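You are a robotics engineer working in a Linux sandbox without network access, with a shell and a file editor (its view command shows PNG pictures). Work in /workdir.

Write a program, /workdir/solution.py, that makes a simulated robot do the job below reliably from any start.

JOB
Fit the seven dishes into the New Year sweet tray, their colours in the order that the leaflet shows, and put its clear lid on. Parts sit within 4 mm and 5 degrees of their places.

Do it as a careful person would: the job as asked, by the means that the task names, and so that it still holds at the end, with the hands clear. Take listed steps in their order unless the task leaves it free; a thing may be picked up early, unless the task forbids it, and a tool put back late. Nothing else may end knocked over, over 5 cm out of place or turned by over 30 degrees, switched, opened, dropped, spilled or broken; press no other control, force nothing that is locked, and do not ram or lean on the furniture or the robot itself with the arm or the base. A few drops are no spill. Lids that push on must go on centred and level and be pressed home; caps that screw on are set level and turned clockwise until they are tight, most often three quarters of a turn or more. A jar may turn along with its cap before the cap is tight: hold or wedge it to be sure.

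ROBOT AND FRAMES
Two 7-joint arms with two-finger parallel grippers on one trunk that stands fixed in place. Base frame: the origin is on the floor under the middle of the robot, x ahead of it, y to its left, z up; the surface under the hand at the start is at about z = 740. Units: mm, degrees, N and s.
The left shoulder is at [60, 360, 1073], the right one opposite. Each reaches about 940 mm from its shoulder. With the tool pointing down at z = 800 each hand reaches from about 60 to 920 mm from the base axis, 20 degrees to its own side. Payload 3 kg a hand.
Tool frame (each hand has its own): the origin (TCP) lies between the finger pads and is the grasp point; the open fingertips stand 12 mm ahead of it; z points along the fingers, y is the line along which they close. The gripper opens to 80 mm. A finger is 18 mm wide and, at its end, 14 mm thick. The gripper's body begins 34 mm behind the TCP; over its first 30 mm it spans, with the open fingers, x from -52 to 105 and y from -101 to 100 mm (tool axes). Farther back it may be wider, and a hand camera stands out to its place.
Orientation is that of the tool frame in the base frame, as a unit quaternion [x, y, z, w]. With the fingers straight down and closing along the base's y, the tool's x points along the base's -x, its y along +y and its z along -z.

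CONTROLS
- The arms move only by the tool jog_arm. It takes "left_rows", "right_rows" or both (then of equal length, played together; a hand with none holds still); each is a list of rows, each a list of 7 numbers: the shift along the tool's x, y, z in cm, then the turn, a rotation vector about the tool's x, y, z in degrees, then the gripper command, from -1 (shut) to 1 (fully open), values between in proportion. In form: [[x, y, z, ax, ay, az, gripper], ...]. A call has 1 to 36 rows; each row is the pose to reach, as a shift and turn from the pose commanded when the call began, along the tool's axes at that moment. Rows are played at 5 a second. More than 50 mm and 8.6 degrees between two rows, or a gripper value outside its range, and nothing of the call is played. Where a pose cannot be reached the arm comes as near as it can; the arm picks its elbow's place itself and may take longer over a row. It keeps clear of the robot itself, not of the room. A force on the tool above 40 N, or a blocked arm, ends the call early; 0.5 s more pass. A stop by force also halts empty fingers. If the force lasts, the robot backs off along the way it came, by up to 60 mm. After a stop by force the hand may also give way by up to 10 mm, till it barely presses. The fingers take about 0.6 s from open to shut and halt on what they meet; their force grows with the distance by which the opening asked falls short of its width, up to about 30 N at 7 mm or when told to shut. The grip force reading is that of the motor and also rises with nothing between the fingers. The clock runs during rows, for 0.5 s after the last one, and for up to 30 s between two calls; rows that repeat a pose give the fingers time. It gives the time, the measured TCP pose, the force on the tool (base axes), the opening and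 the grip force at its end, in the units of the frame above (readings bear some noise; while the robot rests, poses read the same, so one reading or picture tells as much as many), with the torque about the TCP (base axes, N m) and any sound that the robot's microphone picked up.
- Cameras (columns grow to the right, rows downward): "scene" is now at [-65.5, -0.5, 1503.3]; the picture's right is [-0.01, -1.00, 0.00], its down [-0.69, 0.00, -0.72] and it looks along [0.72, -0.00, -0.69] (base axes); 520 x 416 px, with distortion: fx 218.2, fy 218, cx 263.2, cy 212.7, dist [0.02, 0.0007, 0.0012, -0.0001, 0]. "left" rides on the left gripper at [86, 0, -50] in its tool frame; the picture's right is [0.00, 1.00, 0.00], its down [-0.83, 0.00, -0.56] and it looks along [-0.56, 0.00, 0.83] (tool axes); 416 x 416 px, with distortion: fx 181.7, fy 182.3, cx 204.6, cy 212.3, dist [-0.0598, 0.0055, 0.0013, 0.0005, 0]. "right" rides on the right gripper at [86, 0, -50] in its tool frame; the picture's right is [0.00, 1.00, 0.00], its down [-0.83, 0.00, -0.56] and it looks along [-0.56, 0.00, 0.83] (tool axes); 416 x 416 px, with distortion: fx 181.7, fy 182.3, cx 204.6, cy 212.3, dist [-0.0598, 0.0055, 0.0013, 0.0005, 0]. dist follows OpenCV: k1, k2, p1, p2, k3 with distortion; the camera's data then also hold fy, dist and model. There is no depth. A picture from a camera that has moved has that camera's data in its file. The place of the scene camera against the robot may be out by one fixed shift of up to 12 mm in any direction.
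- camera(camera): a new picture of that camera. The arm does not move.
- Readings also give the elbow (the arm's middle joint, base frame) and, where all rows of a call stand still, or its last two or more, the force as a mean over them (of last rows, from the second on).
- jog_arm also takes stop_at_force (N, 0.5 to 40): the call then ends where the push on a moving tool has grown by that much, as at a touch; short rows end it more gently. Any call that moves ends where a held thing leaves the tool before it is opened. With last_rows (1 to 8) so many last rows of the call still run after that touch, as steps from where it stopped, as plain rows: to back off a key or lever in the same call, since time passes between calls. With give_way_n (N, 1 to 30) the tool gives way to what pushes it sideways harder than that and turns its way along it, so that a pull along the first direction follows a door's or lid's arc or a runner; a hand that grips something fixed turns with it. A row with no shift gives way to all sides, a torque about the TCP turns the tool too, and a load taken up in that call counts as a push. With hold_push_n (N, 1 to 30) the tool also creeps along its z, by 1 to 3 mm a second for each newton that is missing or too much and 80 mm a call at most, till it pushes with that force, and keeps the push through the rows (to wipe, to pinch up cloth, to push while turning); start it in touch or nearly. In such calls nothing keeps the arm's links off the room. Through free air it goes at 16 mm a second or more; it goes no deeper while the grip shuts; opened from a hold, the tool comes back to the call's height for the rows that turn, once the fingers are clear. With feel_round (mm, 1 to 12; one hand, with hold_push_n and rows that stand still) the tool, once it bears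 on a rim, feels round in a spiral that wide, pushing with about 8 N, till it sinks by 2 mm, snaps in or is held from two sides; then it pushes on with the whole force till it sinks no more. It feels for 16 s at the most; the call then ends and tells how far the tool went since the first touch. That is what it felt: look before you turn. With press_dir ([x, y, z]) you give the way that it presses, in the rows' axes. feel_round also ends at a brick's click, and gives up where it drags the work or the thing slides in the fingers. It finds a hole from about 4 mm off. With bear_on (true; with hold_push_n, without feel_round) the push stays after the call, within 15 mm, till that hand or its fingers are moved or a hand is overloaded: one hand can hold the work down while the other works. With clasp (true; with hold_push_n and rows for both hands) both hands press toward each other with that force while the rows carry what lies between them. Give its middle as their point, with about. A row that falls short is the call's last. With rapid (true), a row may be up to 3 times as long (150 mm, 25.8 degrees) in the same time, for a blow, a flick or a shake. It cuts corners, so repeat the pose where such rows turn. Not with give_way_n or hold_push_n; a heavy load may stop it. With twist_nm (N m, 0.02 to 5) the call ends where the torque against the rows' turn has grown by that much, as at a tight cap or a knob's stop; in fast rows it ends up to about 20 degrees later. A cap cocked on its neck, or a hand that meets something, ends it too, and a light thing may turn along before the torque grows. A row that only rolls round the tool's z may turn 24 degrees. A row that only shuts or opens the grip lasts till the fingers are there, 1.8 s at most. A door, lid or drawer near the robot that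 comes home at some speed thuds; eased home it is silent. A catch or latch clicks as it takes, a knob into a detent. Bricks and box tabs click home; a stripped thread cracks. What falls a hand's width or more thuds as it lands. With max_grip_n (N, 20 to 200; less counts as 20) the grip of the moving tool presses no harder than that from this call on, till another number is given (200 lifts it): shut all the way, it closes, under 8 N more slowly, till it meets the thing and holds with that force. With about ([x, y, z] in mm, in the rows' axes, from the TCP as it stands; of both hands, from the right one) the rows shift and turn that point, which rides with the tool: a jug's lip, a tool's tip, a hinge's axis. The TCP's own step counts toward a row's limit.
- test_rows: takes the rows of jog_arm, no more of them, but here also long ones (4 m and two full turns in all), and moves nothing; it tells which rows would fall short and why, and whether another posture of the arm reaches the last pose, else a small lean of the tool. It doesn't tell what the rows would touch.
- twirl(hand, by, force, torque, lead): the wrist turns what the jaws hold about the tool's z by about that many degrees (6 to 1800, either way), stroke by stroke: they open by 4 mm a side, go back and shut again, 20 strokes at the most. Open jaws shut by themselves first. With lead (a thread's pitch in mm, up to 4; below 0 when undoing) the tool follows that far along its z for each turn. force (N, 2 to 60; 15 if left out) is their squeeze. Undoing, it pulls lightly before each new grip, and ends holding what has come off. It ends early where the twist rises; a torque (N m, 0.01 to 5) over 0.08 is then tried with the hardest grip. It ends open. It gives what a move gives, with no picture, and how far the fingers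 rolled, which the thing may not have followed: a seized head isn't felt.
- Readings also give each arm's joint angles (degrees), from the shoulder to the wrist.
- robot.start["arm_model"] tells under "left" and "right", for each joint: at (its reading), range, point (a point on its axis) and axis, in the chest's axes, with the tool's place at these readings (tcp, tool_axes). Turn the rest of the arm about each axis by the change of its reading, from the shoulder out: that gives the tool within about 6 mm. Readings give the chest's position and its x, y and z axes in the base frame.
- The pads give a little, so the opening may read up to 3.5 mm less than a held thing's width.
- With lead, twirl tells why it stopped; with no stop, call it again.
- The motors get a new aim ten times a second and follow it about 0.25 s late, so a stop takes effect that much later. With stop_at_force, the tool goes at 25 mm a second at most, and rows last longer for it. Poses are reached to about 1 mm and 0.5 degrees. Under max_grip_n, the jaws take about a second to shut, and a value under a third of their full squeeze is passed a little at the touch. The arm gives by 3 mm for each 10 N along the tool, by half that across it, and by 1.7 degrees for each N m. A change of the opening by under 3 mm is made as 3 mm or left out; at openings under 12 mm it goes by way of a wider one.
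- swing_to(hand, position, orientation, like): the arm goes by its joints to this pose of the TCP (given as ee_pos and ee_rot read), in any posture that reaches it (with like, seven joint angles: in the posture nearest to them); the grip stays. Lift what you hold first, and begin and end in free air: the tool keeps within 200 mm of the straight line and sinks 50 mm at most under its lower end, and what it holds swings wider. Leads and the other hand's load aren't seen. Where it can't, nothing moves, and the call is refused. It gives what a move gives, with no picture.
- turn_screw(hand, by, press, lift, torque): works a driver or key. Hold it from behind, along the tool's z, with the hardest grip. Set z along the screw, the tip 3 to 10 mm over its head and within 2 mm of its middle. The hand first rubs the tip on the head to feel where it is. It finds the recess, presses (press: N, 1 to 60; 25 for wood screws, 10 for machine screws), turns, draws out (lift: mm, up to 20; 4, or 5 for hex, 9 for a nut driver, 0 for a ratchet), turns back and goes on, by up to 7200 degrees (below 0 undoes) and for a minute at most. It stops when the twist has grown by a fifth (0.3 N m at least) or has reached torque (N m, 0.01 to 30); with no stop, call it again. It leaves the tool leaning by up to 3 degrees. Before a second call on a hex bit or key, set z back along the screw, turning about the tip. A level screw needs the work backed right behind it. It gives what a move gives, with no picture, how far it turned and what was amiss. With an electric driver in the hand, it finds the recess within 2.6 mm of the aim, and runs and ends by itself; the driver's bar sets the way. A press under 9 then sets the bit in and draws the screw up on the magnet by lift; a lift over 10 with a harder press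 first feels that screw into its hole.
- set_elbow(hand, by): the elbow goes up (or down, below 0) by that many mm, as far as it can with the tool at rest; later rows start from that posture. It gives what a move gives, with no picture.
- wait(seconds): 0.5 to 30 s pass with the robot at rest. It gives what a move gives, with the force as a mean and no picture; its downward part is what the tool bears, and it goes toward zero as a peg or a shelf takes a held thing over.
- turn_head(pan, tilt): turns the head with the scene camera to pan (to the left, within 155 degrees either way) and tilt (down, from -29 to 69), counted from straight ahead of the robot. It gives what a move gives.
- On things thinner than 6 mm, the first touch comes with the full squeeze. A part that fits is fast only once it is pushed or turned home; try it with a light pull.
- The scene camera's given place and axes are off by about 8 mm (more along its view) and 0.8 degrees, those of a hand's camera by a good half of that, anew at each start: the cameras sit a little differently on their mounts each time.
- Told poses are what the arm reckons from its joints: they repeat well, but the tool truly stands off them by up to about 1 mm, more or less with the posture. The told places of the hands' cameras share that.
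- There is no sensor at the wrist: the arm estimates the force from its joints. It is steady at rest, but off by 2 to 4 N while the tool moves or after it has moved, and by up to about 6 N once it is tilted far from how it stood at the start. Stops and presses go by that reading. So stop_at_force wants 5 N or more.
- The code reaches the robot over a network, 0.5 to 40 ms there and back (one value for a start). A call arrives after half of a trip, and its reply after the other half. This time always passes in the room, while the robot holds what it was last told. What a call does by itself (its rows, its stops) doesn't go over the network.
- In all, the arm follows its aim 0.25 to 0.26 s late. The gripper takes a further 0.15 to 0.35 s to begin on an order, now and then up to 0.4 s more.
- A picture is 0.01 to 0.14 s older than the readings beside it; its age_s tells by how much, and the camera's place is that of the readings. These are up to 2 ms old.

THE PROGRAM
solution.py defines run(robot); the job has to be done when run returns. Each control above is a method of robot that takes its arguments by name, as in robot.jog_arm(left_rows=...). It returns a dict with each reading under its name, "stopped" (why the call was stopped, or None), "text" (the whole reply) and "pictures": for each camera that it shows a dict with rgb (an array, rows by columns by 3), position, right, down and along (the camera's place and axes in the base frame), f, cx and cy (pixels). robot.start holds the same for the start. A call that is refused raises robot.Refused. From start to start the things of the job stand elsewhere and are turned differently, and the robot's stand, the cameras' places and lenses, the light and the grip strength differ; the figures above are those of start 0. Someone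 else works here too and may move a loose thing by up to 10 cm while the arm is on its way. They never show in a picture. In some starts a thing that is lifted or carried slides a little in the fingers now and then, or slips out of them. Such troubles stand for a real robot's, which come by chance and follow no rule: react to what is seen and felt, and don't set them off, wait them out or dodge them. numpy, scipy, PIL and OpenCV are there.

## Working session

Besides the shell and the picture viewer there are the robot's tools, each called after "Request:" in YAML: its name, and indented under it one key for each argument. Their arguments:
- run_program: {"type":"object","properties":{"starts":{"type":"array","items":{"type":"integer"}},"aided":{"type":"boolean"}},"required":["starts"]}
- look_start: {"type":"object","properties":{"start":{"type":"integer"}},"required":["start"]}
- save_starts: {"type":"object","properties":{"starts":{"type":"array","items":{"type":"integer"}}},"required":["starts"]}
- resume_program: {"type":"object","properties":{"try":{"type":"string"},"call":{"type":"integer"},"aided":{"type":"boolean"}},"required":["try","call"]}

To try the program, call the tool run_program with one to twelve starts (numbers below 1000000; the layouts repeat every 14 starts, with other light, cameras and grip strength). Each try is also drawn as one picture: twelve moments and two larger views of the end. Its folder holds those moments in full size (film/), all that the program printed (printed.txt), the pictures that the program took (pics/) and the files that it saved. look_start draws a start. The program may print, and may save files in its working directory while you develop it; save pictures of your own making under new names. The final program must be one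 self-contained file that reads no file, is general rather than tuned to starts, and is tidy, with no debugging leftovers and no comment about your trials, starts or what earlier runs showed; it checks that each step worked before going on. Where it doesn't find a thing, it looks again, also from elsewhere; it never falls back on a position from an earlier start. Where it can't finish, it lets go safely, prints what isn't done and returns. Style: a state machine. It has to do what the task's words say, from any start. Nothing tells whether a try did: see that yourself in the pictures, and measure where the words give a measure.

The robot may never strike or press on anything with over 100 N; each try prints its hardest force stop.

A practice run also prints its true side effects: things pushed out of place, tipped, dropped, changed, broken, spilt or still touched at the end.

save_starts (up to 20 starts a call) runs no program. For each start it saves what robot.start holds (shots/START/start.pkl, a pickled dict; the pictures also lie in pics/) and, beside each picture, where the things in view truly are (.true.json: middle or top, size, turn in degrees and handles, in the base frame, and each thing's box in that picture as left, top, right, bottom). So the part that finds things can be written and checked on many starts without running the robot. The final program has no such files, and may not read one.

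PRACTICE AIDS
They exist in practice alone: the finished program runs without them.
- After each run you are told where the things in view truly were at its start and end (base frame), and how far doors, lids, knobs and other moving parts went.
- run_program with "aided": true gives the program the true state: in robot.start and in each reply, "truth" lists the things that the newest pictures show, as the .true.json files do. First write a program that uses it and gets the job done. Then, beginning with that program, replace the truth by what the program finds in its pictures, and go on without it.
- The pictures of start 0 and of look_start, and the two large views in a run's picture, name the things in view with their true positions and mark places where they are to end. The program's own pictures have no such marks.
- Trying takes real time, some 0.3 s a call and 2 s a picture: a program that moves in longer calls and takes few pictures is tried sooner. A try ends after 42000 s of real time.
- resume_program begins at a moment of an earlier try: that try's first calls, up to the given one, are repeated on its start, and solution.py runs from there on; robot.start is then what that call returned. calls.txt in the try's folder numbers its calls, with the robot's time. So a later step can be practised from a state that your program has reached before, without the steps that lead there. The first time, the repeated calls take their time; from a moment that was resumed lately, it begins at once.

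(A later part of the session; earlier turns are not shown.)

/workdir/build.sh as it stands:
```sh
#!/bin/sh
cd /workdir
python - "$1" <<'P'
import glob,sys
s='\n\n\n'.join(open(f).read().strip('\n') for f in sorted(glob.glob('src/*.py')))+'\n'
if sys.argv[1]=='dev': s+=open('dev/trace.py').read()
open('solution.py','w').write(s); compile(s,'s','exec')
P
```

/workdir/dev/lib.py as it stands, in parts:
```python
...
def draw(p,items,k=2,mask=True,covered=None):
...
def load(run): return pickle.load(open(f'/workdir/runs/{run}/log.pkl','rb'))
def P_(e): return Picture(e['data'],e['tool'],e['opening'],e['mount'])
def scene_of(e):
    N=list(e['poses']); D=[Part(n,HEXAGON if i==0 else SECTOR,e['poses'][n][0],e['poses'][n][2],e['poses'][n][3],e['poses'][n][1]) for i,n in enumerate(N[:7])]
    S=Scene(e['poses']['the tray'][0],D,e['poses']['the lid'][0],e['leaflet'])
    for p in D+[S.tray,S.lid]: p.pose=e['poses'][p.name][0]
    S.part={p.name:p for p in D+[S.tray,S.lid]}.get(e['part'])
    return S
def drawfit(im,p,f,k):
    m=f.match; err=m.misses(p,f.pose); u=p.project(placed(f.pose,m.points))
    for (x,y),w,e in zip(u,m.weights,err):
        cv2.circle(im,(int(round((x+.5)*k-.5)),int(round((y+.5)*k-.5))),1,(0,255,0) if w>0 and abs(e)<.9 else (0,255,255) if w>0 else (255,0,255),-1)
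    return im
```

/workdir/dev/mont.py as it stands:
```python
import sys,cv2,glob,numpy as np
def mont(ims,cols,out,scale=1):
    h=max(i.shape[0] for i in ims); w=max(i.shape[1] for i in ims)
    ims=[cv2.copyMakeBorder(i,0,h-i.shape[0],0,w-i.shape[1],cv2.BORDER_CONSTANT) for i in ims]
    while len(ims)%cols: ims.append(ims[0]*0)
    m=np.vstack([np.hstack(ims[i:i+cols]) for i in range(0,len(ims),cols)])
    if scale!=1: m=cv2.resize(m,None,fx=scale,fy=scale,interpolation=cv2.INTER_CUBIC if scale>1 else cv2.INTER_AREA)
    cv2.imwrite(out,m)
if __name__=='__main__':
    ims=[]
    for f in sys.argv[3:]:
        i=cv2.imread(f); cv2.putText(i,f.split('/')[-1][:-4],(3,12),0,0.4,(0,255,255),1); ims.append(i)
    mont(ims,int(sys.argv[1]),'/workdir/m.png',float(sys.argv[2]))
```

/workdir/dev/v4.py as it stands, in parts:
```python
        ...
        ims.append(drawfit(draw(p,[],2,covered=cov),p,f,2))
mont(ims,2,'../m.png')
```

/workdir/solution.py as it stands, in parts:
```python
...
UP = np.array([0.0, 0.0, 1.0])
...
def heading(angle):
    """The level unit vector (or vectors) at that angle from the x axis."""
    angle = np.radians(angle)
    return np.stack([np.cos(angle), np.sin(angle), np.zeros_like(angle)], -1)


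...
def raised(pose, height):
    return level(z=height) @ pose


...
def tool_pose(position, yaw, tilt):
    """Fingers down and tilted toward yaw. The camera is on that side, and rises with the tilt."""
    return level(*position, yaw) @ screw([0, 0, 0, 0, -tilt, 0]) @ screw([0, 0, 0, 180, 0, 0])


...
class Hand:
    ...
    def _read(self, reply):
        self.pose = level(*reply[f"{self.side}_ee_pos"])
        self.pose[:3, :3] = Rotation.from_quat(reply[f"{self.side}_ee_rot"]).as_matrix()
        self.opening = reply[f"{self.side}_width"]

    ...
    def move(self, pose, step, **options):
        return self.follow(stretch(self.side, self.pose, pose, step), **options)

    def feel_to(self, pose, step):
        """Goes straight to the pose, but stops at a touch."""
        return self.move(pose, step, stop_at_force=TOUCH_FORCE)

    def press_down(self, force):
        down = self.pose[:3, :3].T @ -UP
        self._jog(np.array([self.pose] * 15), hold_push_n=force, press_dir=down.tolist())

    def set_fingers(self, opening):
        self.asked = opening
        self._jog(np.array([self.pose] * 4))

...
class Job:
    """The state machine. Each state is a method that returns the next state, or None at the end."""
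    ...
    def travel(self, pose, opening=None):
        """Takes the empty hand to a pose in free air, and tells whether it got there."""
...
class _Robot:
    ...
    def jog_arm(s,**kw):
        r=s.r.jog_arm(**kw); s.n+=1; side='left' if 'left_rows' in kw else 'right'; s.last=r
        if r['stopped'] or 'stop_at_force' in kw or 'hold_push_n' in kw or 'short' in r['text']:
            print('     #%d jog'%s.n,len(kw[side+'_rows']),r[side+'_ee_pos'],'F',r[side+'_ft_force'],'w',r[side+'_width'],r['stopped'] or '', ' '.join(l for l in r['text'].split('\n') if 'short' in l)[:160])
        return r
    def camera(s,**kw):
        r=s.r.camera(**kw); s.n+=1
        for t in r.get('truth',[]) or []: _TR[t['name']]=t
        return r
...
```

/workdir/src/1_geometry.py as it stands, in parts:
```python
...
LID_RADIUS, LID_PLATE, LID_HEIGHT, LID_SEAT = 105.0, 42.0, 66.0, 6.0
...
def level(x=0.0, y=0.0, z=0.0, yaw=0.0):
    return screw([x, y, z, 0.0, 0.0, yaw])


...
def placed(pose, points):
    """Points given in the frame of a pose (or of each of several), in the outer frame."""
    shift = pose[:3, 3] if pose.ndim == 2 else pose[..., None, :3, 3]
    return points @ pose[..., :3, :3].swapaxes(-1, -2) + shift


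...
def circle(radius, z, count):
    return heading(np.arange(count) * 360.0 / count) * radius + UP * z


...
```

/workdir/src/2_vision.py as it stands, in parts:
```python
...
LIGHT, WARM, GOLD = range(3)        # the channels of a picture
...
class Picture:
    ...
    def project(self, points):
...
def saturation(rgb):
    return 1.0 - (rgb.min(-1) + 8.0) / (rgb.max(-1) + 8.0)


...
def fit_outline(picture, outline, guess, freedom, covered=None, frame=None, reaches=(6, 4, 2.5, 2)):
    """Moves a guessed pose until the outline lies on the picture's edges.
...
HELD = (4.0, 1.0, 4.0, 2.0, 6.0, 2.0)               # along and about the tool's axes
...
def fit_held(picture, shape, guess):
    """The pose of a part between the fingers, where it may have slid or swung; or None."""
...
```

View /workdir/runs/017_start8/film.png

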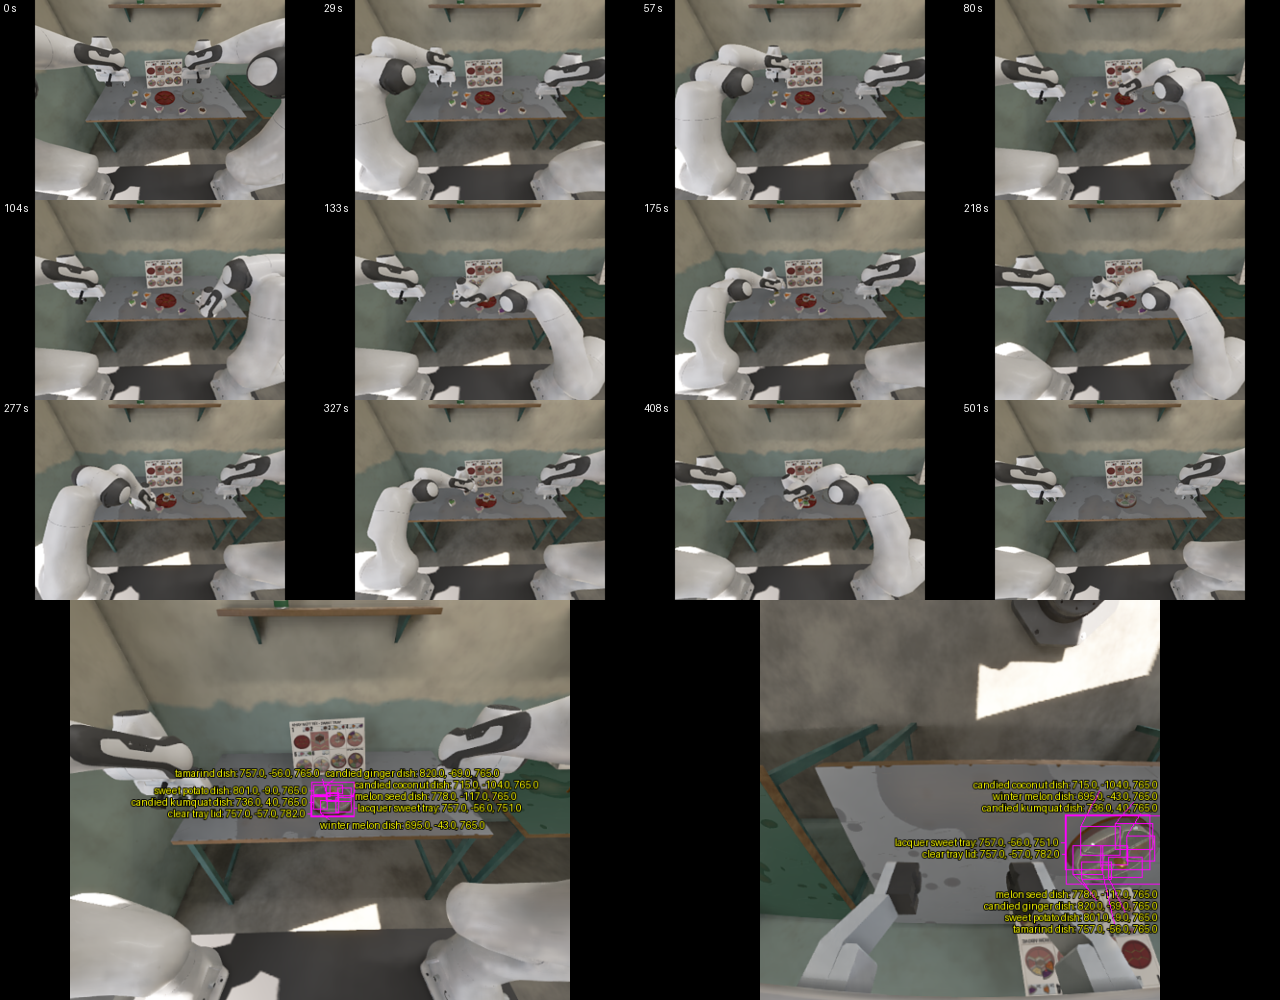

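```bash
cd /workdir
grep -v "tray sup" runs/017_start8/printed.txt | cut -c1-230
```

```text
#12 calibrate>calibrate [-3.62, 2.44, 15.95, -0.19, -0.17, -0.04] 
#24 calibrate>calibrate [-4.64, 3.22, -2.71, -0.02, 0.04, 0.01] [3.8s]
#24 calibrate>survey [-4.64, 3.22, -2.71, -0.02, 0.04, 0.01] 
#35 survey>choose 
   the middle dish (599.4 -375.2 740.0 y36.0 t0.0) h22 s0.42 TRUE tama [600.0, -375.0] y-84.0 t0 z740.0
   the right dish (695.2 160.4 740.0 y-83.1 t0.0) h3 s0.62 TRUE seed [697.0, 161.0] y-83.0 t0 z740.0
   the far right dish (869.2 268.8 740.0 y80.2 t0.0) h43 s0.55 TRUE ging [872.0, 270.0] y81.0 t0 z740.0
   the far left dish (599.1 -193.4 740.0 y-153.3 t0.0) h-65 s0.33 TRUE pota [600.0, -192.0] y-154.0 t0 z740.0
   the left dish (830.1 142.3 740.0 y-125.6 t0.0) h28 s0.70 TRUE kumq [831.0, 140.0] y-126.0 t0 z740.0
   the near left dish (725.1 279.2 740.0 y114.1 t0.0) h100 s0.42 TRUE melo [727.0, 279.0] y114.0 t0 z740.0
   the near right dish (621.9 16.0 740.0 y4.8 t0.0) h-17 s0.30 TRUE coco [623.0, 16.0] y4.0 t0 z740.0
   the tray (798.5 -44.7 740.0 y-91.7 t0.0)  TRUE swee [799.0, -45.0] y-92.0 t0 z740.0
   the lid (812.6 -336.2 740.0 y0.0 t0.0)  TRUE tray [815.0, -337.0] y-97.0 t0 z740.0 [12.0s]
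#35 choose>approach the tray right STAGE tilt 10 m96/140 roll 41/63 cost 2.5 goal (758.5 -54.7 740.0 y-71.7 t0.0) 
#37 approach>grip (799.0 -45.3 740.0 y-91.9 t0.0) TRUE swee [799.0, -45.0] y-92.0 t0 z740.0 
     #39 jog 9 [711.4, -90.2, 766.2] F [-0.4, -0.2, -1.4] w 23.8  
#40 grip>draw w6.2 
     #41 jog 21 [692.6, -124.2, 767.0] F [1.8, 2.7, 1.2] w 6.2  
     #42 jog 2 [691.5, -126.6, 767.0] F [0.2, 2.0, 1.1] w 6.2  
#42 draw>let_go  
#46 check>choose (756.7 -55.1 740.0 y-71.9 t0.0) TRUE swee [757.0, -55.0] y-72.0 t0 z740.0 
#46 choose>approach the middle dish right final tilt 15 m308/87 roll 74/60 cost 0.2 goal (756.7 -55.1 749.0 y48.1 t0.0) 
#48 approach>grip (600.3 -374.8 740.0 y36.1 t0.0) TRUE tama [600.0, -375.0] y-84.0 t0 z740.0 
     #50 jog 9 [575.5, -389.1, 776.8] F [-0.1, -1.3, -1.2] w 20.3  
#51 grip>lift w2.3 
#53 carry>align w2.3 
     held: slip [ 0.2 -0.1 -0.9] [-0.5 -0.1 -0.3] sup 0.84
#54 align>lower (757.4 -55.5 790.9 y48.2 t0.6) TRUE tama [758.0, -55.0] y-72.0 t0 z790.0 tray(756.6 -56.3 740.0 y-71.1 t0.0) TRUE swee [757.0, -55.0] y-72.0 t0 z740.0 rel(-0.5 1.0 41.9 y119.3 t0.6) 
     #56 jog 8 [735.7, -75.4, 801.7] F [-0.4, -1.3, -1.7] w 2.3  
     #57 jog 21 [736.0, -75.1, 785.7] F [-0.4, -0.8, 0.1] w 2.3 stopped in row 21 (right hand): the force on the tool changed by as much as was asked; the commanded pose now lies on the row's line, as far along as the tool got 
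#57 lower>let_go (756.7 -55.8 750.3 y49.1 t0.1) 
#61 check>choose (755.9 -55.5 749.8 y48.9 t1.1) TRUE tama [757.0, -56.0] y-71.0 t0 z749.0 tray(756.7 -56.0 740.0 y-71.3 t0.0) TRUE swee [757.0, -55.0] y-72.0 t0 z740.0 rel(-0.8 -0.6 0.8 y120.3 t1.1) SEATED 
#61 choose>approach the right dish right final tilt 20 m53/117 roll 87/120 cost 0.4 goal (777.2 -116.7 749.0 y-71.3 t0.0) 
#63 approach>grip (696.9 160.3 740.0 y-82.7 t0.0) TRUE seed [697.0, 161.0] y-83.0 t0 z740.0 
     #65 jog 9 [685.4, 132.4, 777.0] F [-0.5, 0.3, -0.3] w 20.7  
#66 grip>lift w2.7 
#68 carry>align w2.7 
     held: slip [ 0.7 -0.2 -0.7] [-0.5  0.1 -0.5] sup 0.91
#69 align>lower (778.1 -116.2 790.6 y-71.2 t0.6) TRUE seed [778.0, -117.0] y-71.0 t0 z790.0 tray(757.3 -56.6 740.0 y-71.1 t0.0) TRUE swee [757.0, -55.0] y-72.0 t0 z740.0 rel(-0.8 0.4 41.6 y-0.1 t0.6) 
     #71 jog 7 [772.1, -147.2, 803.5] F [-0.3, -0.7, -0.9] w 2.7  
     #72 jog 21 [771.9, -147.1, 785.9] F [-1.9, 0.1, 2.5] w 2.7  
     #73 jog 2 [772.1, -147.1, 785.9] F [-2.1, 1.5, 6.9] w 2.7  
#73 lower>let_go (778.4 -116.7 750.0 y-71.2 t0.1) 
#77 check>choose (777.4 -116.3 750.0 y-71.1 t1.1) TRUE seed [778.0, -117.0] y-71.0 t0 z749.0 tray(756.9 -55.6 740.0 y-71.2 t0.0) TRUE swee [757.0, -56.0] y-72.0 t0 z740.0 rel(0.0 -0.1 1.0 y0.1 t1.1) SEATED 
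#79 choose>approach the far right dish left STAGE tilt 20 m51/152 roll -126/135 cost 2.7 goal (675.0 125.0 740.0 y-30.0 t0.0) 
#82 approach>grip (870.9 270.6 740.0 y81.0 t0.0) TRUE ging [872.0, 270.0] y81.0 t0 z740.0 
     #84 jog 9 [862.6, 243.1, 777.1] F [-0.4, 0.1, 0.8] w 19.5  
#85 grip>lift w2.3 
     #86 jog 6 [862.6, 243.2, 824.0] F [-0.8, 0.9, -0.9] w 0.0 stopped in row 5 (left hand): the held thing left the tool; the commanded pose is now the measured one 
#86 carry>let_go w0.0 
#90 check>choose (867.8 252.3 740.0 y78.7 t0.0) TRUE ging [868.0, 252.0] y79.0 t0 z740.0 
#90 choose>approach the far right dish left STAGE tilt 20 m50/152 roll -127/135 cost 2.7 goal (675.0 125.0 740.0 y-30.0 t0.0) 
#92 approach>grip (867.7 252.8 740.0 y79.5 t0.0) TRUE ging [868.0, 252.0] y79.0 t0 z740.0 
     #94 jog 9 [859.1, 224.9, 777.0] F [-2.1, 0.8, 1.1] w 19.9  
#95 grip>lift w2.3 
#98 carry>align w2.3 
     held: slip [-2.   0.5  0.7] [0.2 0.4 0.2] sup 0.99
#99 align>lower (674.6 126.3 789.5 y-30.1 t0.5) TRUE ging [674.0, 125.0] y-30.0 t0 z789.0 
     #101 jog 12 [652.0, 140.8, 784.5] F [-0.8, -1.1, -1.0] w 2.3  
     #102 jog 10 [653.0, 141.3, 777.8] F [-0.7, -0.7, 2.4] w 2.3  
#102 lower>let_go (676.1 125.0 739.8 y-30.1 t0.4) 
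#106 check>choose (675.2 124.2 740.0 y-30.1 t0.0) TRUE ging [675.0, 123.0] y-30.0 t0 z740.0 
#107 choose>approach the far right dish right final tilt 20 m48/49 roll 85/121 cost 0.4 goal (819.6 -68.0 749.0 y-11.2 t0.0) 
#110 approach>grip (674.9 123.5 740.0 y-30.1 t0.0) TRUE ging [675.0, 123.0] y-30.0 t0 z740.0 
     #112 jog 9 [671.9, 151.9, 776.8] F [-1.2, -0.8, -0.3] w 19.5  
#113 grip>lift w2.3 
#115 carry>align w2.3 
     held: slip [ 0.9 -0.8 -1.8] [1.1 1.8 0.5] sup 0.74
#116 align>lower (821.7 -66.8 793.0 y-11.2 t2.4) TRUE ging [821.0, -69.0] y-11.0 t1 z791.0 tray(757.9 -55.5 740.0 y-71.0 t0.0) TRUE swee [757.0, -56.0] y-72.0 t0 z740.0 rel(0.8 1.0 44.0 y-0.3 t2.4) 
     #118 jog 8 [808.6, -42.5, 802.1] F [-0.2, -1.0, -1.2] w 2.3  
     #119 jog 21 [808.6, -42.7, 787.0] F [-1.3, -1.4, -1.0] w 2.3 stopped in row 21 (right hand): the force on the tool changed by as much as was asked; the commanded pose now lies on the row's line, as far along as the tool got 
#119 lower>let_go (820.8 -67.5 752.2 y-11.1 t0.0) 
#123 check>choose (819.8 -69.4 749.6 y-10.6 t1.6) TRUE ging [820.0, -69.0] y-11.0 t0 z749.0 tray(757.5 -55.7 740.0 y-71.6 t0.0) TRUE swee [757.0, -56.0] y-72.0 t0 z740.0 rel(-0.2 -0.9 0.6 y0.9 t1.6) SEATED 
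#125 choose>approach the far left dish left STAGE tilt 15 m92/200 roll -84/-75 cost 2.4 goal (675.0 125.0 740.0 y-120.0 t0.0) 
#128 approach>grip (600.0 -191.8 740.0 y-153.7 t0.0) TRUE pota [600.0, -192.0] y-154.0 t0 z740.0 
     #130 jog 9 [588.9, -163.3, 776.6] F [0.4, -0.5, -0.1] w 20.7  
#131 grip>lift w2.3 
#133 carry>align w2.3 
     held: slip [-0.8 -1.  -2. ] [ 0.3  2.1 -0.4] sup 0.79
#134 align>lower (674.8 126.9 791.3 y-119.8 t2.3) TRUE pota [674.0, 125.0] y-120.0 t0 z789.0 
     #136 jog 13 [650.0, 142.9, 780.4] F [-1.5, 0.1, -0.7] w 2.3  
     #137 jog 9 [651.0, 142.5, 777.4] F [-0.9, -0.5, 0.7] w 2.3 stopped in row 7 (left hand): the force on the tool changed by as much as was asked; the commanded pose now lies on the row's line, as far along as the tool got 
#137 lower>let_go (675.6 125.2 742.9 y-120.2 t0.5) 
#141 check>choose (674.0 124.0 740.0 y-121.1 t0.0) TRUE pota [674.0, 123.0] y-121.0 t0 z740.0 
#141 choose>approach the far left dish left final tilt 20 m58/42 roll 54/-135 cost 0.8 goal (800.0 -7.8 749.0 y48.4 t0.0) 
#143 approach>grip (674.1 123.5 740.0 y-121.0 t0.0) TRUE pota [674.0, 123.0] y-121.0 t0 z740.0 
     #145 jog 9 [674.0, 92.8, 777.6] F [-2.1, -1.3, -1.2] w 20.7  
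#146 grip>lift w2.7 
#149 carry>align w2.7 
     held: slip [-0.9  0.4  0.2] [0.1 0.4 1. ] sup 0.81
#150 align>lower (798.5 -7.8 788.5 y47.5 t0.5) TRUE pota [800.0, -8.0] y48.0 t0 z789.0 tray(757.3 -56.2 740.0 y-72.0 t0.0) TRUE swee [757.0, -56.0] y-72.0 t0 z740.0 rel(-0.4 1.7 39.5 y-0.5 t0.5) 
     #152 jog 7 [807.1, 20.3, 804.3] F [-0.5, 0.4, -0.8] w 2.7  
     #153 jog 21 [807.2, 21.3, 785.7] F [-1.9, 0.8, 0.4] w 2.7  
     #154 jog 2 [807.3, 21.4, 785.6] F [-2.3, 1.2, 2.4] w 2.7  
#154 lower>let_go (800.0 -8.6 748.4 y48.1 t0.2) 
#158 check>choose (801.4 -8.3 749.2 y48.4 t1.4) TRUE pota [801.0, -9.0] y48.0 t0 z749.0 tray(757.3 -56.1 740.0 y-71.8 t0.0) TRUE swee [757.0, -56.0] y-72.0 t0 z740.0 rel(0.9 -1.0 0.2 y0.1 t1.4) SEATED 
#158 choose>approach the left dish left final tilt 15 m47/28 roll -136/107 cost 0.9 goal (737.3 4.7 749.0 y108.2 t0.0) 
#160 approach>grip (830.1 140.9 740.0 y-126.4 t0.0) TRUE kumq [831.0, 140.0] y-126.0 t0 z740.0 
     #162 jog 9 [820.5, 114.5, 776.0] F [-2.8, 0.9, 0.4] w 19.5  
#163 grip>lift w2.7 
#166 carry>align w2.7 
     held: slip [ 0.2  0.9 -0.7] [-0.8  0.1 -0. ] sup 0.84
#167 align>lower (737.3 5.3 790.0 y108.1 t0.7) TRUE kumq [737.0, 4.0] y108.0 t0 z789.0 tray(755.9 -55.8 740.0 y-71.9 t0.0) TRUE swee [757.0, -56.0] y-72.0 t0 z740.0 rel(-0.1 -1.2 41.0 y0.0 t0.7) 
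     #169 jog 7 [720.0, 27.8, 802.6] F [-0.3, -2.1, -2.0] w 2.7  
     #170 jog 21 [720.7, 27.8, 785.8] F [-0.3, -0.7, -0.3] w 2.7 stopped in row 21 (left hand): the force on the tool changed by as much as was asked; the commanded pose now lies on the row's line, as far along as the tool got 
#170 lower>let_go (736.4 5.0 750.1 y108.2 t0.2) 
#174 check>choose (736.1 3.8 748.8 y108.0 t1.0) TRUE kumq [736.0, 4.0] y108.0 t0 z749.0 tray(755.7 -56.5 740.0 y-71.5 t0.0) TRUE swee [757.0, -56.0] y-72.0 t0 z740.0 rel(-0.6 -0.5 -0.2 y-0.5 t1.0) SEATED 
#174 choose>approach the near left dish left final tilt 15 m189/43 roll -89/-5 cost 0.4 goal (693.0 -43.7 749.0 y168.5 t0.0) 
#177 approach>grip (726.7 279.7 740.0 y114.5 t0.0) TRUE melo [727.0, 279.0] y114.0 t0 z740.0 
     #179 jog 9 [702.6, 297.8, 776.1] F [-0.4, -0.3, -0.4] w 19.5  
#180 grip>lift w2.7 
#182 carry>align w2.7 
     held: slip [ 1.4  0.7 -2.5] [1.5 1.2 0.9] sup 0.67
#183 align>lower (691.2 -42.2 792.5 y167.5 t2.2) TRUE melo [692.0, -43.0] y167.0 t0 z790.0 tray(756.9 -56.1 740.0 y-71.5 t0.0) TRUE swee [757.0, -56.0] y-72.0 t0 z740.0 rel(3.1 -0.5 43.5 y-1.0 t2.2) 
     #185 jog 8 [664.8, -52.1, 800.0] F [-1.1, -0.1, -1.9] w 2.7  
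     #186 jog 21 [664.8, -52.3, 789.4] F [-1.8, 0.1, 0.2] w 2.7 stopped in row 14 (left hand): the force on the tool changed by as much as was asked; the commanded pose now lies on the row's line, as far along as the tool got 
#187 lower>carry (694.6 -42.8 755.9 y168.4 t0.2) 
#188 carry>align w2.7 
     held: slip [-0.  -0.  -0.1] [ 0.6 -0.1 -0.4] sup 0.74
#189 align>lower (693.8 -43.2 789.6 y168.9 t0.3) TRUE melo [694.0, -44.0] y168.0 t2 z786.0 tray(757.0 -55.7 740.0 y-71.5 t0.0) TRUE swee [757.0, -56.0] y-72.0 t0 z740.0 rel(0.4 0.4 40.6 y0.4 t0.3) 
     #191 jog 7 [664.6, -51.8, 800.2] F [0.1, 0.0, -1.4] w 2.7  
     #192 jog 21 [664.6, -51.8, 785.2] F [0.6, -0.7, -0.6] w 2.7 stopped in row 20 (left hand): the force on the tool changed by as much as was asked; the commanded pose now lies on the row's line, as far along as the tool got 
#192 lower>let_go (694.3 -42.3 751.8 y168.6 t0.2) 
#196 check>choose (694.4 -42.5 749.1 y168.2 t1.1) TRUE melo [695.0, -43.0] y168.0 t0 z749.0 tray(756.5 -55.7 740.0 y-71.4 t0.0) TRUE swee [757.0, -56.0] y-72.0 t0 z740.0 rel(-0.6 -0.5 0.1 y-0.4 t1.1) SEATED 
#197 choose>approach the near right dish right final tilt 15 m71/83 roll 13/-109 cost 0.5 goal (714.1 -103.6 749.0 y-131.4 t0.0) 
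#199 approach>grip (622.1 15.8 740.0 y4.7 t0.0) TRUE coco [623.0, 16.0] y4.0 t0 z740.0 
     #201 jog 9 [647.7, 32.8, 776.2] F [-1.1, -0.4, -1.1] w 20.7  
#202 grip>lift w2.7 
#204 carry>align w2.7 
     held: slip [ 2.1  0.  -1.2] [ 0.7 -0.2  0.5] sup 0.78
#205 align>lower (712.8 -102.8 791.0 y-131.6 t0.8) TRUE coco [714.0, -103.0] y-132.0 t0 z790.0 tray(755.6 -56.2 740.0 y-71.3 t0.0) TRUE swee [757.0, -56.0] y-72.0 t0 z740.0 rel(-0.8 -1.3 42.0 y-0.2 t0.8) 
     #207 jog 8 [707.1, -133.8, 801.9] F [-1.6, -0.1, -0.5] w 2.7  
     #208 jog 21 [708.6, -134.1, 785.2] F [-1.6, -1.3, 3.2] w 2.7  
     #209 jog 2 [708.7, -134.3, 785.0] F [-1.1, -1.5, 0.2] w 2.7 stopped in row 2 (right hand): the force on the tool changed by as much as was asked; the commanded pose now lies on the row's line, as far along as the tool got 
#209 lower>let_go (714.4 -103.9 750.3 y-131.4 t0.2) 
#213 check>choose (713.4 -103.6 750.5 y-131.1 t1.9) TRUE coco [715.0, -104.0] y-132.0 t0 z749.0 tray(755.3 -55.9 740.0 y-71.3 t0.0) TRUE swee [757.0, -56.0] y-72.0 t0 z740.0 rel(-0.5 -0.0 1.5 y0.2 t1.9) SEATED 
#213 choose>approach the lid right final tilt 15 m73/38 roll 63/30 cost 0.4 goal (755.3 -55.9 746.0 y-11.3 t0.0) 
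#216 approach>grip (814.9 -338.0 740.0 y0.0 t0.0) TRUE tray [815.0, -337.0] y-97.0 t0 z740.0 
     #218 jog 9 [814.1, -335.4, 799.2] F [-0.2, -1.2, -0.9] w 43.7  
#219 grip>lift w21.4 
#221 carry>align w21.4 
     held: slip [-0.4 -0.4  0.1] [-0.2  0.6 -0.1] sup 1.00
#222 align>lower (756.3 -56.4 796.5 y-11.1 t0.8) TRUE tray [755.0, -55.0] y-108.0 t0 z795.0 tray(756.7 -56.2 740.0 y-71.3 t0.0) TRUE swee [757.0, -56.0] y-72.0 t0 z740.0 rel(0.1 -0.4 50.5 y60.2 t0.8) 
     #224 jog 10 [754.9, -54.2, 823.2] F [-1.2, 0.1, -2.9] w 21.4  
     #225 jog 21 [756.0, -53.4, 808.1] F [-0.1, -0.4, -1.3] w 21.4 stopped in row 19 (right hand): the force on the tool changed by as much as was asked; the commanded pose now lies on the row's line, as far along as the tool got 
     #226 jog 15 [756.9, -52.7, 808.0] F [-8.7, -5.0, 23.8] w 21.4  
#226 lower>let_go (758.6 -55.3 749.4 y-11.6 t0.4) 
#230 check>choose (758.7 -55.2 749.4 y-11.6 t0.0) TRUE tray [758.0, -55.0] y-108.0 t0 z749.0 tray(756.7 -56.6 740.0 y-71.3 t0.0) TRUE swee [757.0, -56.0] y-72.0 t0 z740.0 rel(-0.7 2.4 3.4 y59.7 t0.0) 
#230 choose>approach the lid right final tilt 15 m92/94 roll 120/120 cost 0.6 goal (756.7 -56.6 746.0 y-11.3 t0.0) 
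#232 approach>grip (758.6 -53.7 749.4 y-11.6 t0.0) TRUE tray [758.0, -55.0] y-108.0 t0 z749.0 
     #234 jog 9 [756.0, -54.5, 807.9] F [-1.1, -1.2, -0.1] w 44.5  
#235 grip>lift w21.4 
#237 carry>align w21.4 
     held: slip [-0.1 -0.7 -0.1] [ 0.2 -0.7 -0.1] sup 1.00
#238 align>lower (756.0 -55.5 797.9 y-11.1 t1.0) TRUE tray [756.0, -57.0] y-107.0 t0 z796.0 tray(757.1 -56.0 740.0 y-71.2 t0.0) TRUE swee [757.0, -56.0] y-72.0 t0 z740.0 rel(-0.8 -0.8 51.9 y60.1 t1.0) 
     #240 jog 10 [754.3, -57.7, 822.4] F [-0.2, -1.0, -3.0] w 21.4  
     #241 jog 21 [754.7, -57.2, 807.9] F [-1.9, -1.1, -0.8] w 21.4 stopped in row 20 (right hand): the force on the tool changed by as much as was asked; the commanded pose now lies on the row's line, as far along as the tool got 
     #242 jog 15 [756.0, -57.0, 804.3] F [-5.3, -2.9, 23.8] w 21.8  
#242 lower>let_go (759.3 -55.0 746.0 y-11.3 t0.8) 
#246 check>choose (756.2 -56.5 746.1 y-11.3 t0.0) TRUE tray [757.0, -57.0] y-106.0 t0 z749.0 tray(756.9 -56.0 740.0 y-71.4 t0.0) TRUE swee [757.0, -56.0] y-72.0 t0 z740.0 rel(0.3 -0.7 0.1 y60.1 t0.0) SEATED 
#246 choose>finish  
The seven dishes sit in the tray in the leaflet's order, and the lid is on.
#248 finish>None  
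```

```bash
cd /workdir/dev && cat > t8.py <<'E'
from lib import *
run=sys.argv[1]; ns=[int(a) for a in sys.argv[2:]]
ims=[]
for e in load(run):
    if e['state']=='align' and (not ns or e['n'] in ns):
        p=P_(e); S=scene_of(e); part=S.part
        pose=fit_held(p,part.shape,part.pose)
        f=fit_outline(p,part.shape.outline,pose,HELD,frame=p.tool)
        im=drawfit(draw(p,[],k=2),p,f,2); cv2.putText(im,'%d %.2f'%(e['n'],f.support),(5,25),0,0.8,(255,255,0),2); ims.append(im)
ims+= [ims[0]*0]*(len(ims)%2)
cv2.imwrite('../m.png',np.vstack([np.hstack(ims[i:i+2]) for i in range(0,len(ims),2)]))
E
python t8.py 017_start8 116 134 183 205
```

```text
(no output)
```

View /workdir/m.png

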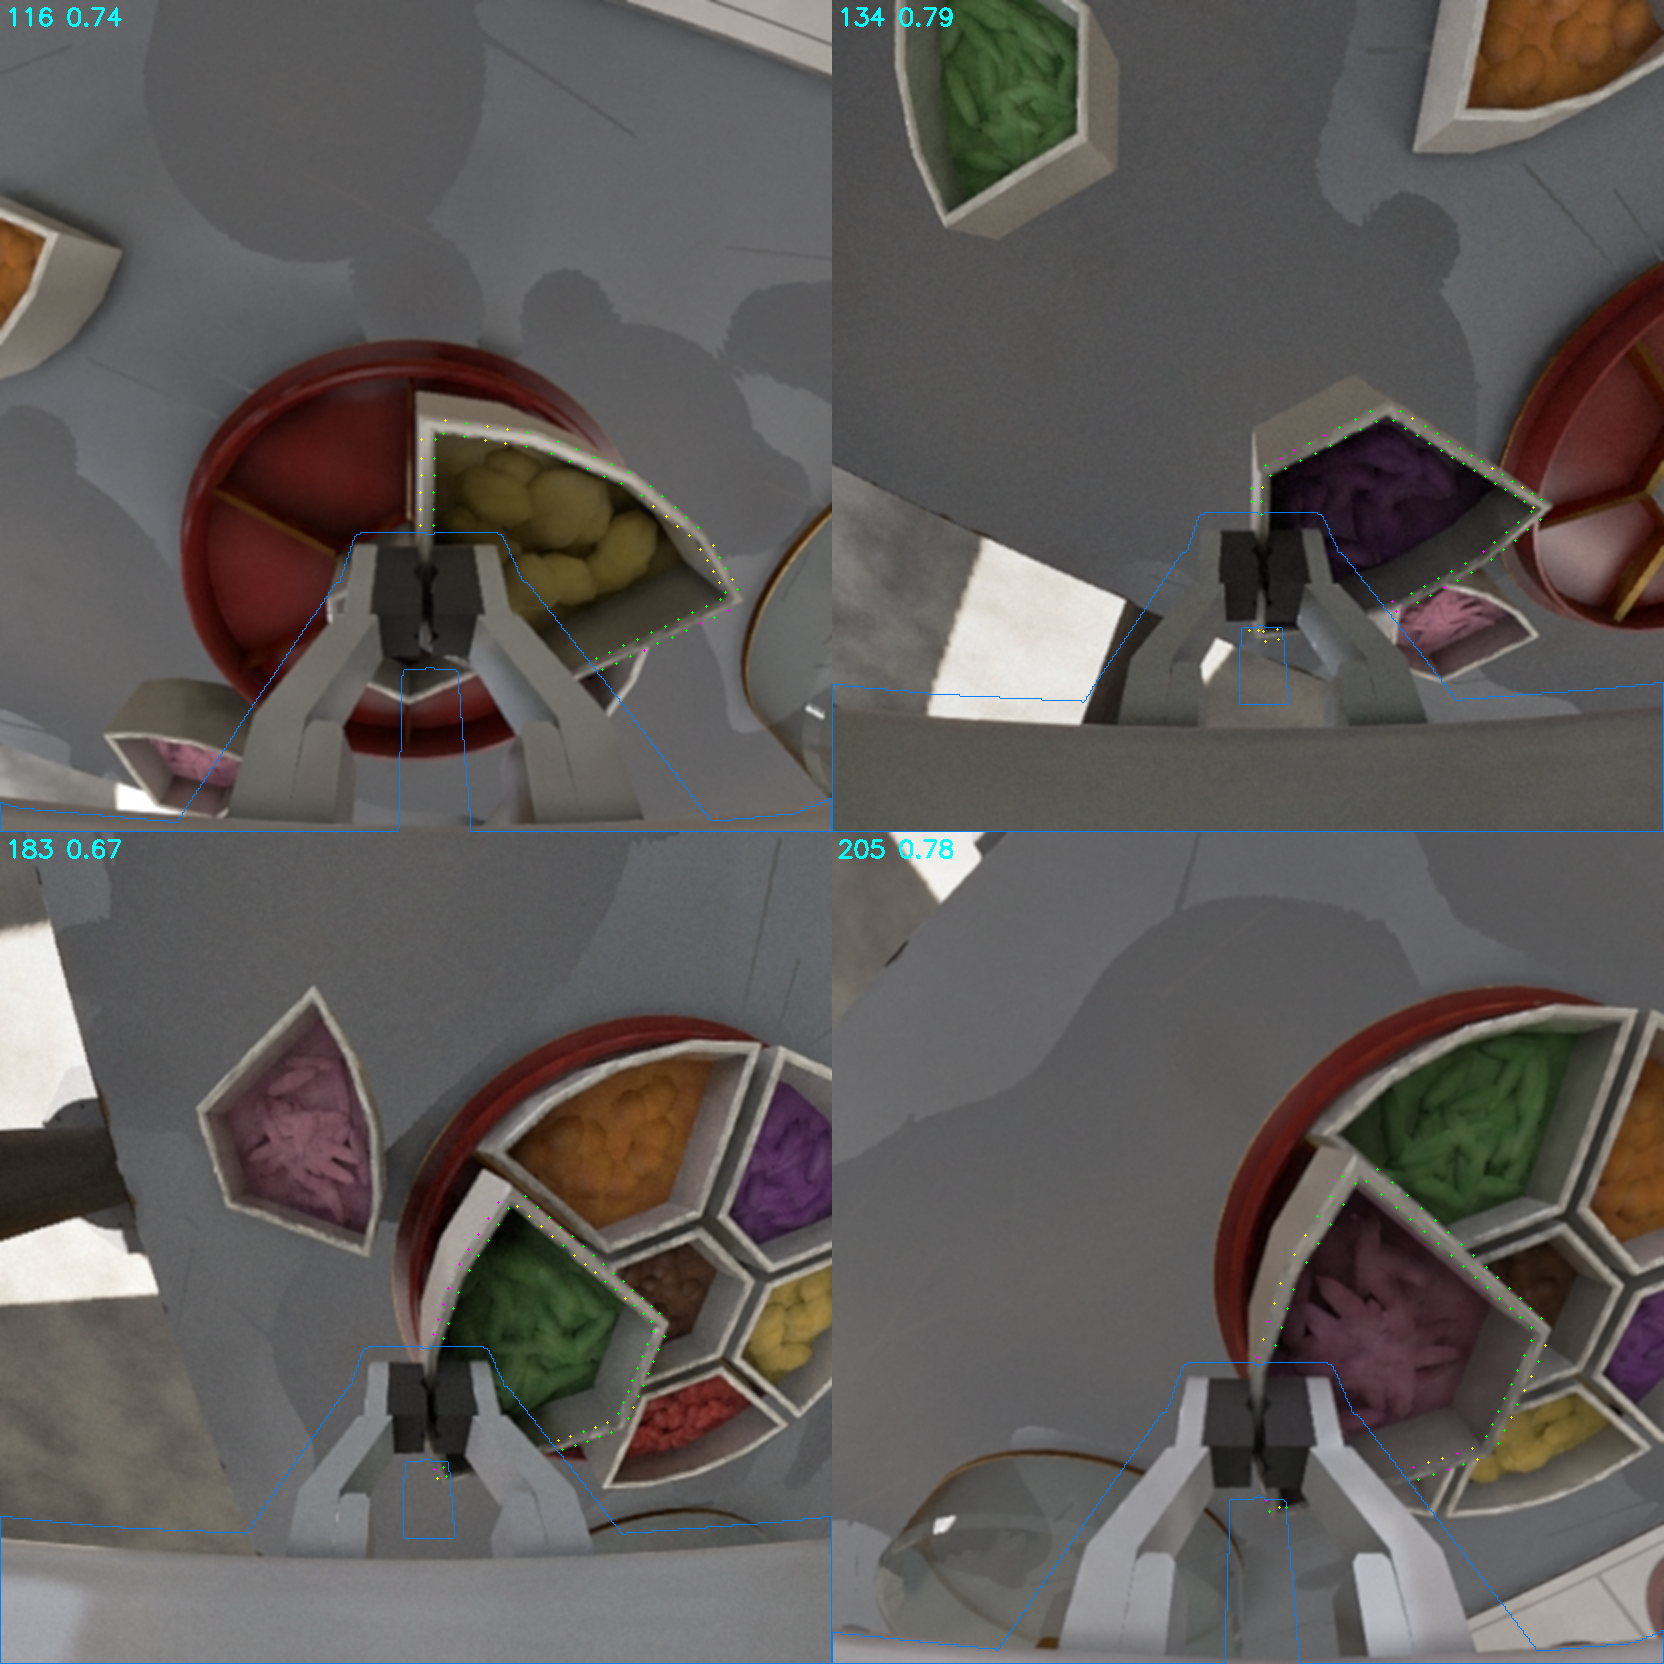

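```bash
cd /workdir && ./build.sh && cat >> solution.py <<'E'

import pickle
def run(robot):
    job=Job(robot); h=job.hand=job.hands['right']; h.mount=np.array([-3.62, 2.44, 15.95, -0.19, -0.17, -0.04]); L=[]
    def pic():
        r=robot.camera(camera='right'); L.append(dict(data=r['pictures']['right'],tool=h.pose,opening=h.opening,mount=h.mount,truth=r.get('truth')))
        print([ (t['name'],t['centre'],t['foot_top_z'],t['tilt']) for t in r['truth'] if 'tray' in t['name']])
    c=np.array([757,-56,740.])
    p=tool_pose(c+heading(-130.)*150+UP*45,-130,-20)
    print(job.travel(raised(p,90),80)); h.feel_to(p,4); pic()
    p2=tool_pose(c+heading(-130.)*135+UP*25,-130,-5)
    h.feel_to(p2,4); pic()
    h.move(raised(h.pose,120),20)
    top=tool_pose(c+UP*(75+12),-150,0)
    job.travel(raised(top,40)); h.set_fingers(0); h.feel_to(raised(top,-5),1); print('touch',h.pose[:3,3])
    for f in (15,30):
        h.press_down(f); print(f,h.pose[:3,3])
    r=robot.jog_arm(right_rows=[[0,0,0.03*i,0,0,0,-1] for i in range(1,12)]); h._read(r); print(r['right_ee_pos'],r['right_ft_force'],r['stopped'],r['text'][-200:])
    pic()
    h.move(raised(h.pose,60),10); pic()
    pickle.dump(L,open('log.pkl','wb'))
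E
```

```text
(no output)
```

Request:
resume_program:
  try: "runs/017_start8"
  call: 248
  aided: true

```text
start 8: the program ran to its end; ended at 541 s after 18 calls; force stops 0; side effects: none; picture: runs/018_start8/film.png
truly, at the start (base frame, mm): lacquer sweet tray middle [799.0, -45.0, 751.0], turned -92.0 degrees; melon seed dish middle [697.0, 161.0, 756.0], turned -83.0 degrees; candied ginger dish middle [872.0, 270.0, 756.0], turned 81.0 degrees; sweet potato dish middle [600.0, -192.0, 756.0], turned -154.0 degrees; candied kumquat dish middle [831.0, 140.0, 756.0], turned -126.0 degrees; winter melon dish middle [727.0, 279.0, 756.0], turned 114.0 degrees; candied coconut dish middle [623.0, 16.0, 756.0], turned 4.0 degrees; tamarind dish middle [600.0, -375.0, 756.0], turned -84.0 degrees; clear tray lid middle [815.0, -337.0, 773.0], turned -97.0 degrees
truly, at the end (base frame, mm): lacquer sweet tray middle [757.0, -56.0, 751.0], turned -72.0 degrees; melon seed dish middle [778.0, -117.0, 765.0], turned -71.0 degrees; candied ginger dish middle [820.0, -69.0, 765.0], turned -11.0 degrees; sweet potato dish middle [801.0, -9.0, 765.0], turned 48.0 degrees; candied kumquat dish middle [737.0, 4.0, 765.0], turned 108.0 degrees; winter melon dish middle [695.0, -43.0, 765.0], turned 168.0 degrees; candied coconut dish middle [715.0, -104.0, 765.0], turned -132.0 degrees; tamarind dish middle [757.0, -56.0, 765.0], turned -71.0 degrees; clear tray lid middle [756.0, -57.0, 782.0], turned -107.0 degrees; leaflet middle [1092.0, -50.0, 873.0], turned -84.0 degrees
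True
[('lacquer sweet tray', [757.0, -56.0, 751.0], [740.0, 763.0], 0), ('clear tray lid', [757.0, -57.0, 782.0], [749.0, 815.0], 0)]
[('lacquer sweet tray', [757.0, -56.0, 751.0], [740.0, 763.0], 0), ('clear tray lid', [757.0, -57.0, 782.0], [749.0, 815.0], 0)]
touch [757.3 -55.9 827.3]
15 [757.7 -55.7 827.3]
30 [758.4 -55.5 827.2]
[758.4, -55.5, 827.1] [-12.8, -6.9, 36.1] None ints allow a turn about the tool's z of: [140.0, -220.0]
chest position: [-1.3, -0.1, 1072.9]
chest axes: [[1.0, 0.0, 0.0012], [0.0, 1.0, 0.0001], [-0.0012, -0.0001, 1.0]]
head pan, tilt: [-0.9, 43.9]
[('lacquer sweet tray', [757.0, -56.0, 751.0], [740.0, 763.0], 0), ('clear tray lid', [758.0, -57.0, 782.0], [749.0, 815.0], 0)]
[('lacquer sweet tray', [757.0, -56.0, 751.0], [740.0, 763.0], 0), ('clear tray lid', [756.0, -57.0, 782.0], [749.0, 815.0], 0)]
```

```bash
cd /workdir/dev && python - <<'E'
from lib import *
L=load('018_start8'); ims=[]
for e in L[:2]:
    p=P_(e); im=draw(p,[],k=4,mask=False)
    T=level(757,-56,740)
    for z,c in ((0,(255,0,0)),(6,(0,255,0)),(9,(0,255,255))):
        for x,y in p.project(placed(T,circle(107,z,60))): cv2.circle(im,(int((x+.5)*4),int((y+.5)*4)),1,c,-1)
    ims.append(im[400:1200,200:1500])
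cv2.imwrite('../m.png',np.vstack(ims))
E
```

```text
(no output)
```

View /workdir/m.png

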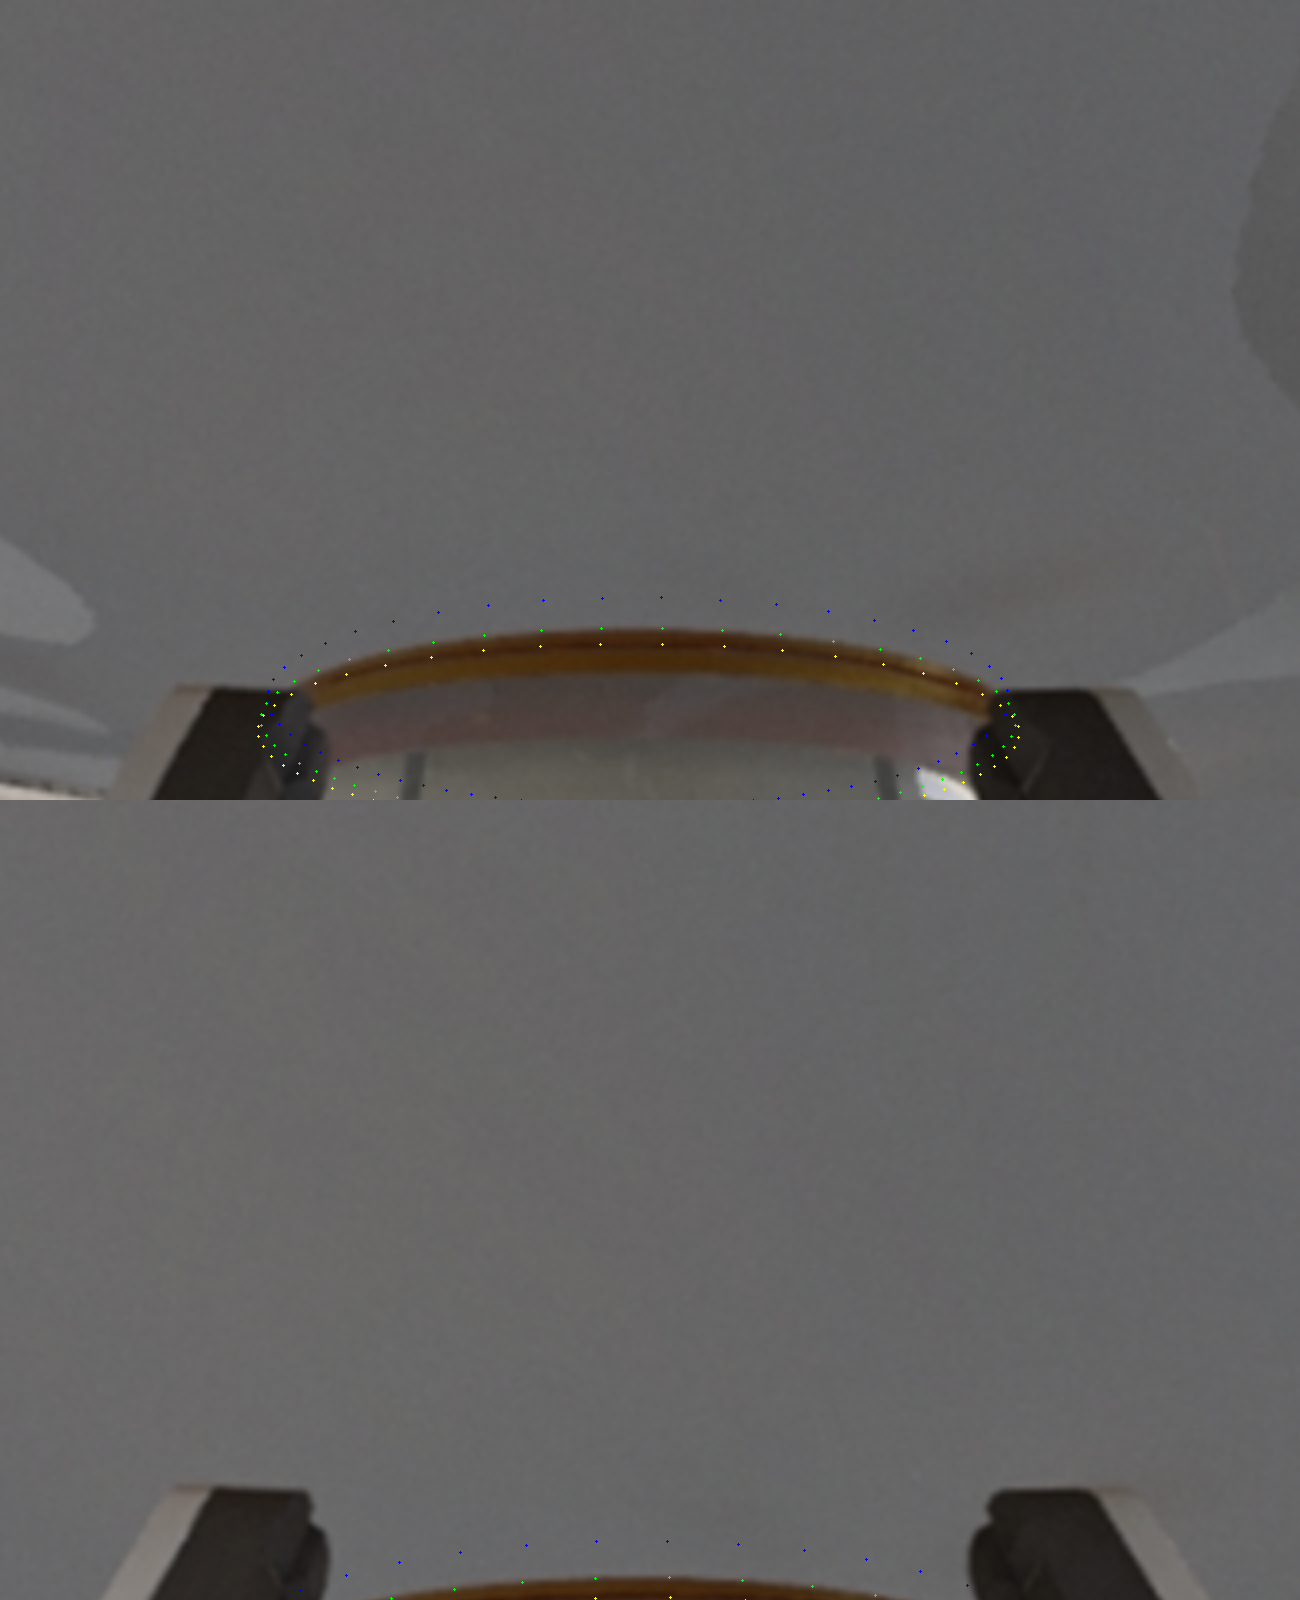

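```bash
cd /workdir/dev && python - <<'E'
from lib import *
ims=[]
for run in ('017_start8','017_start5'):
  for e in load(run):
    if e['part']=='the lid' and e['n'] in (216,222,230,229,237,221):
        p=P_(e); S=scene_of(e)
        im=draw(p,[],k=1,mask=False); w=np.uint8(np.clip(p.channels[WARM]*2+60,0,255)); sat=np.uint8(np.clip(saturation(p.balanced)*300,0,255))
        ims.append(np.vstack([im,cv2.merge([w]*3),cv2.merge([sat]*3)]))
print(len(ims)); cv2.imwrite('../m.png',np.hstack([ims[i] for i in (0,1,2,-2,-1)]))
E
```

```text
6
```

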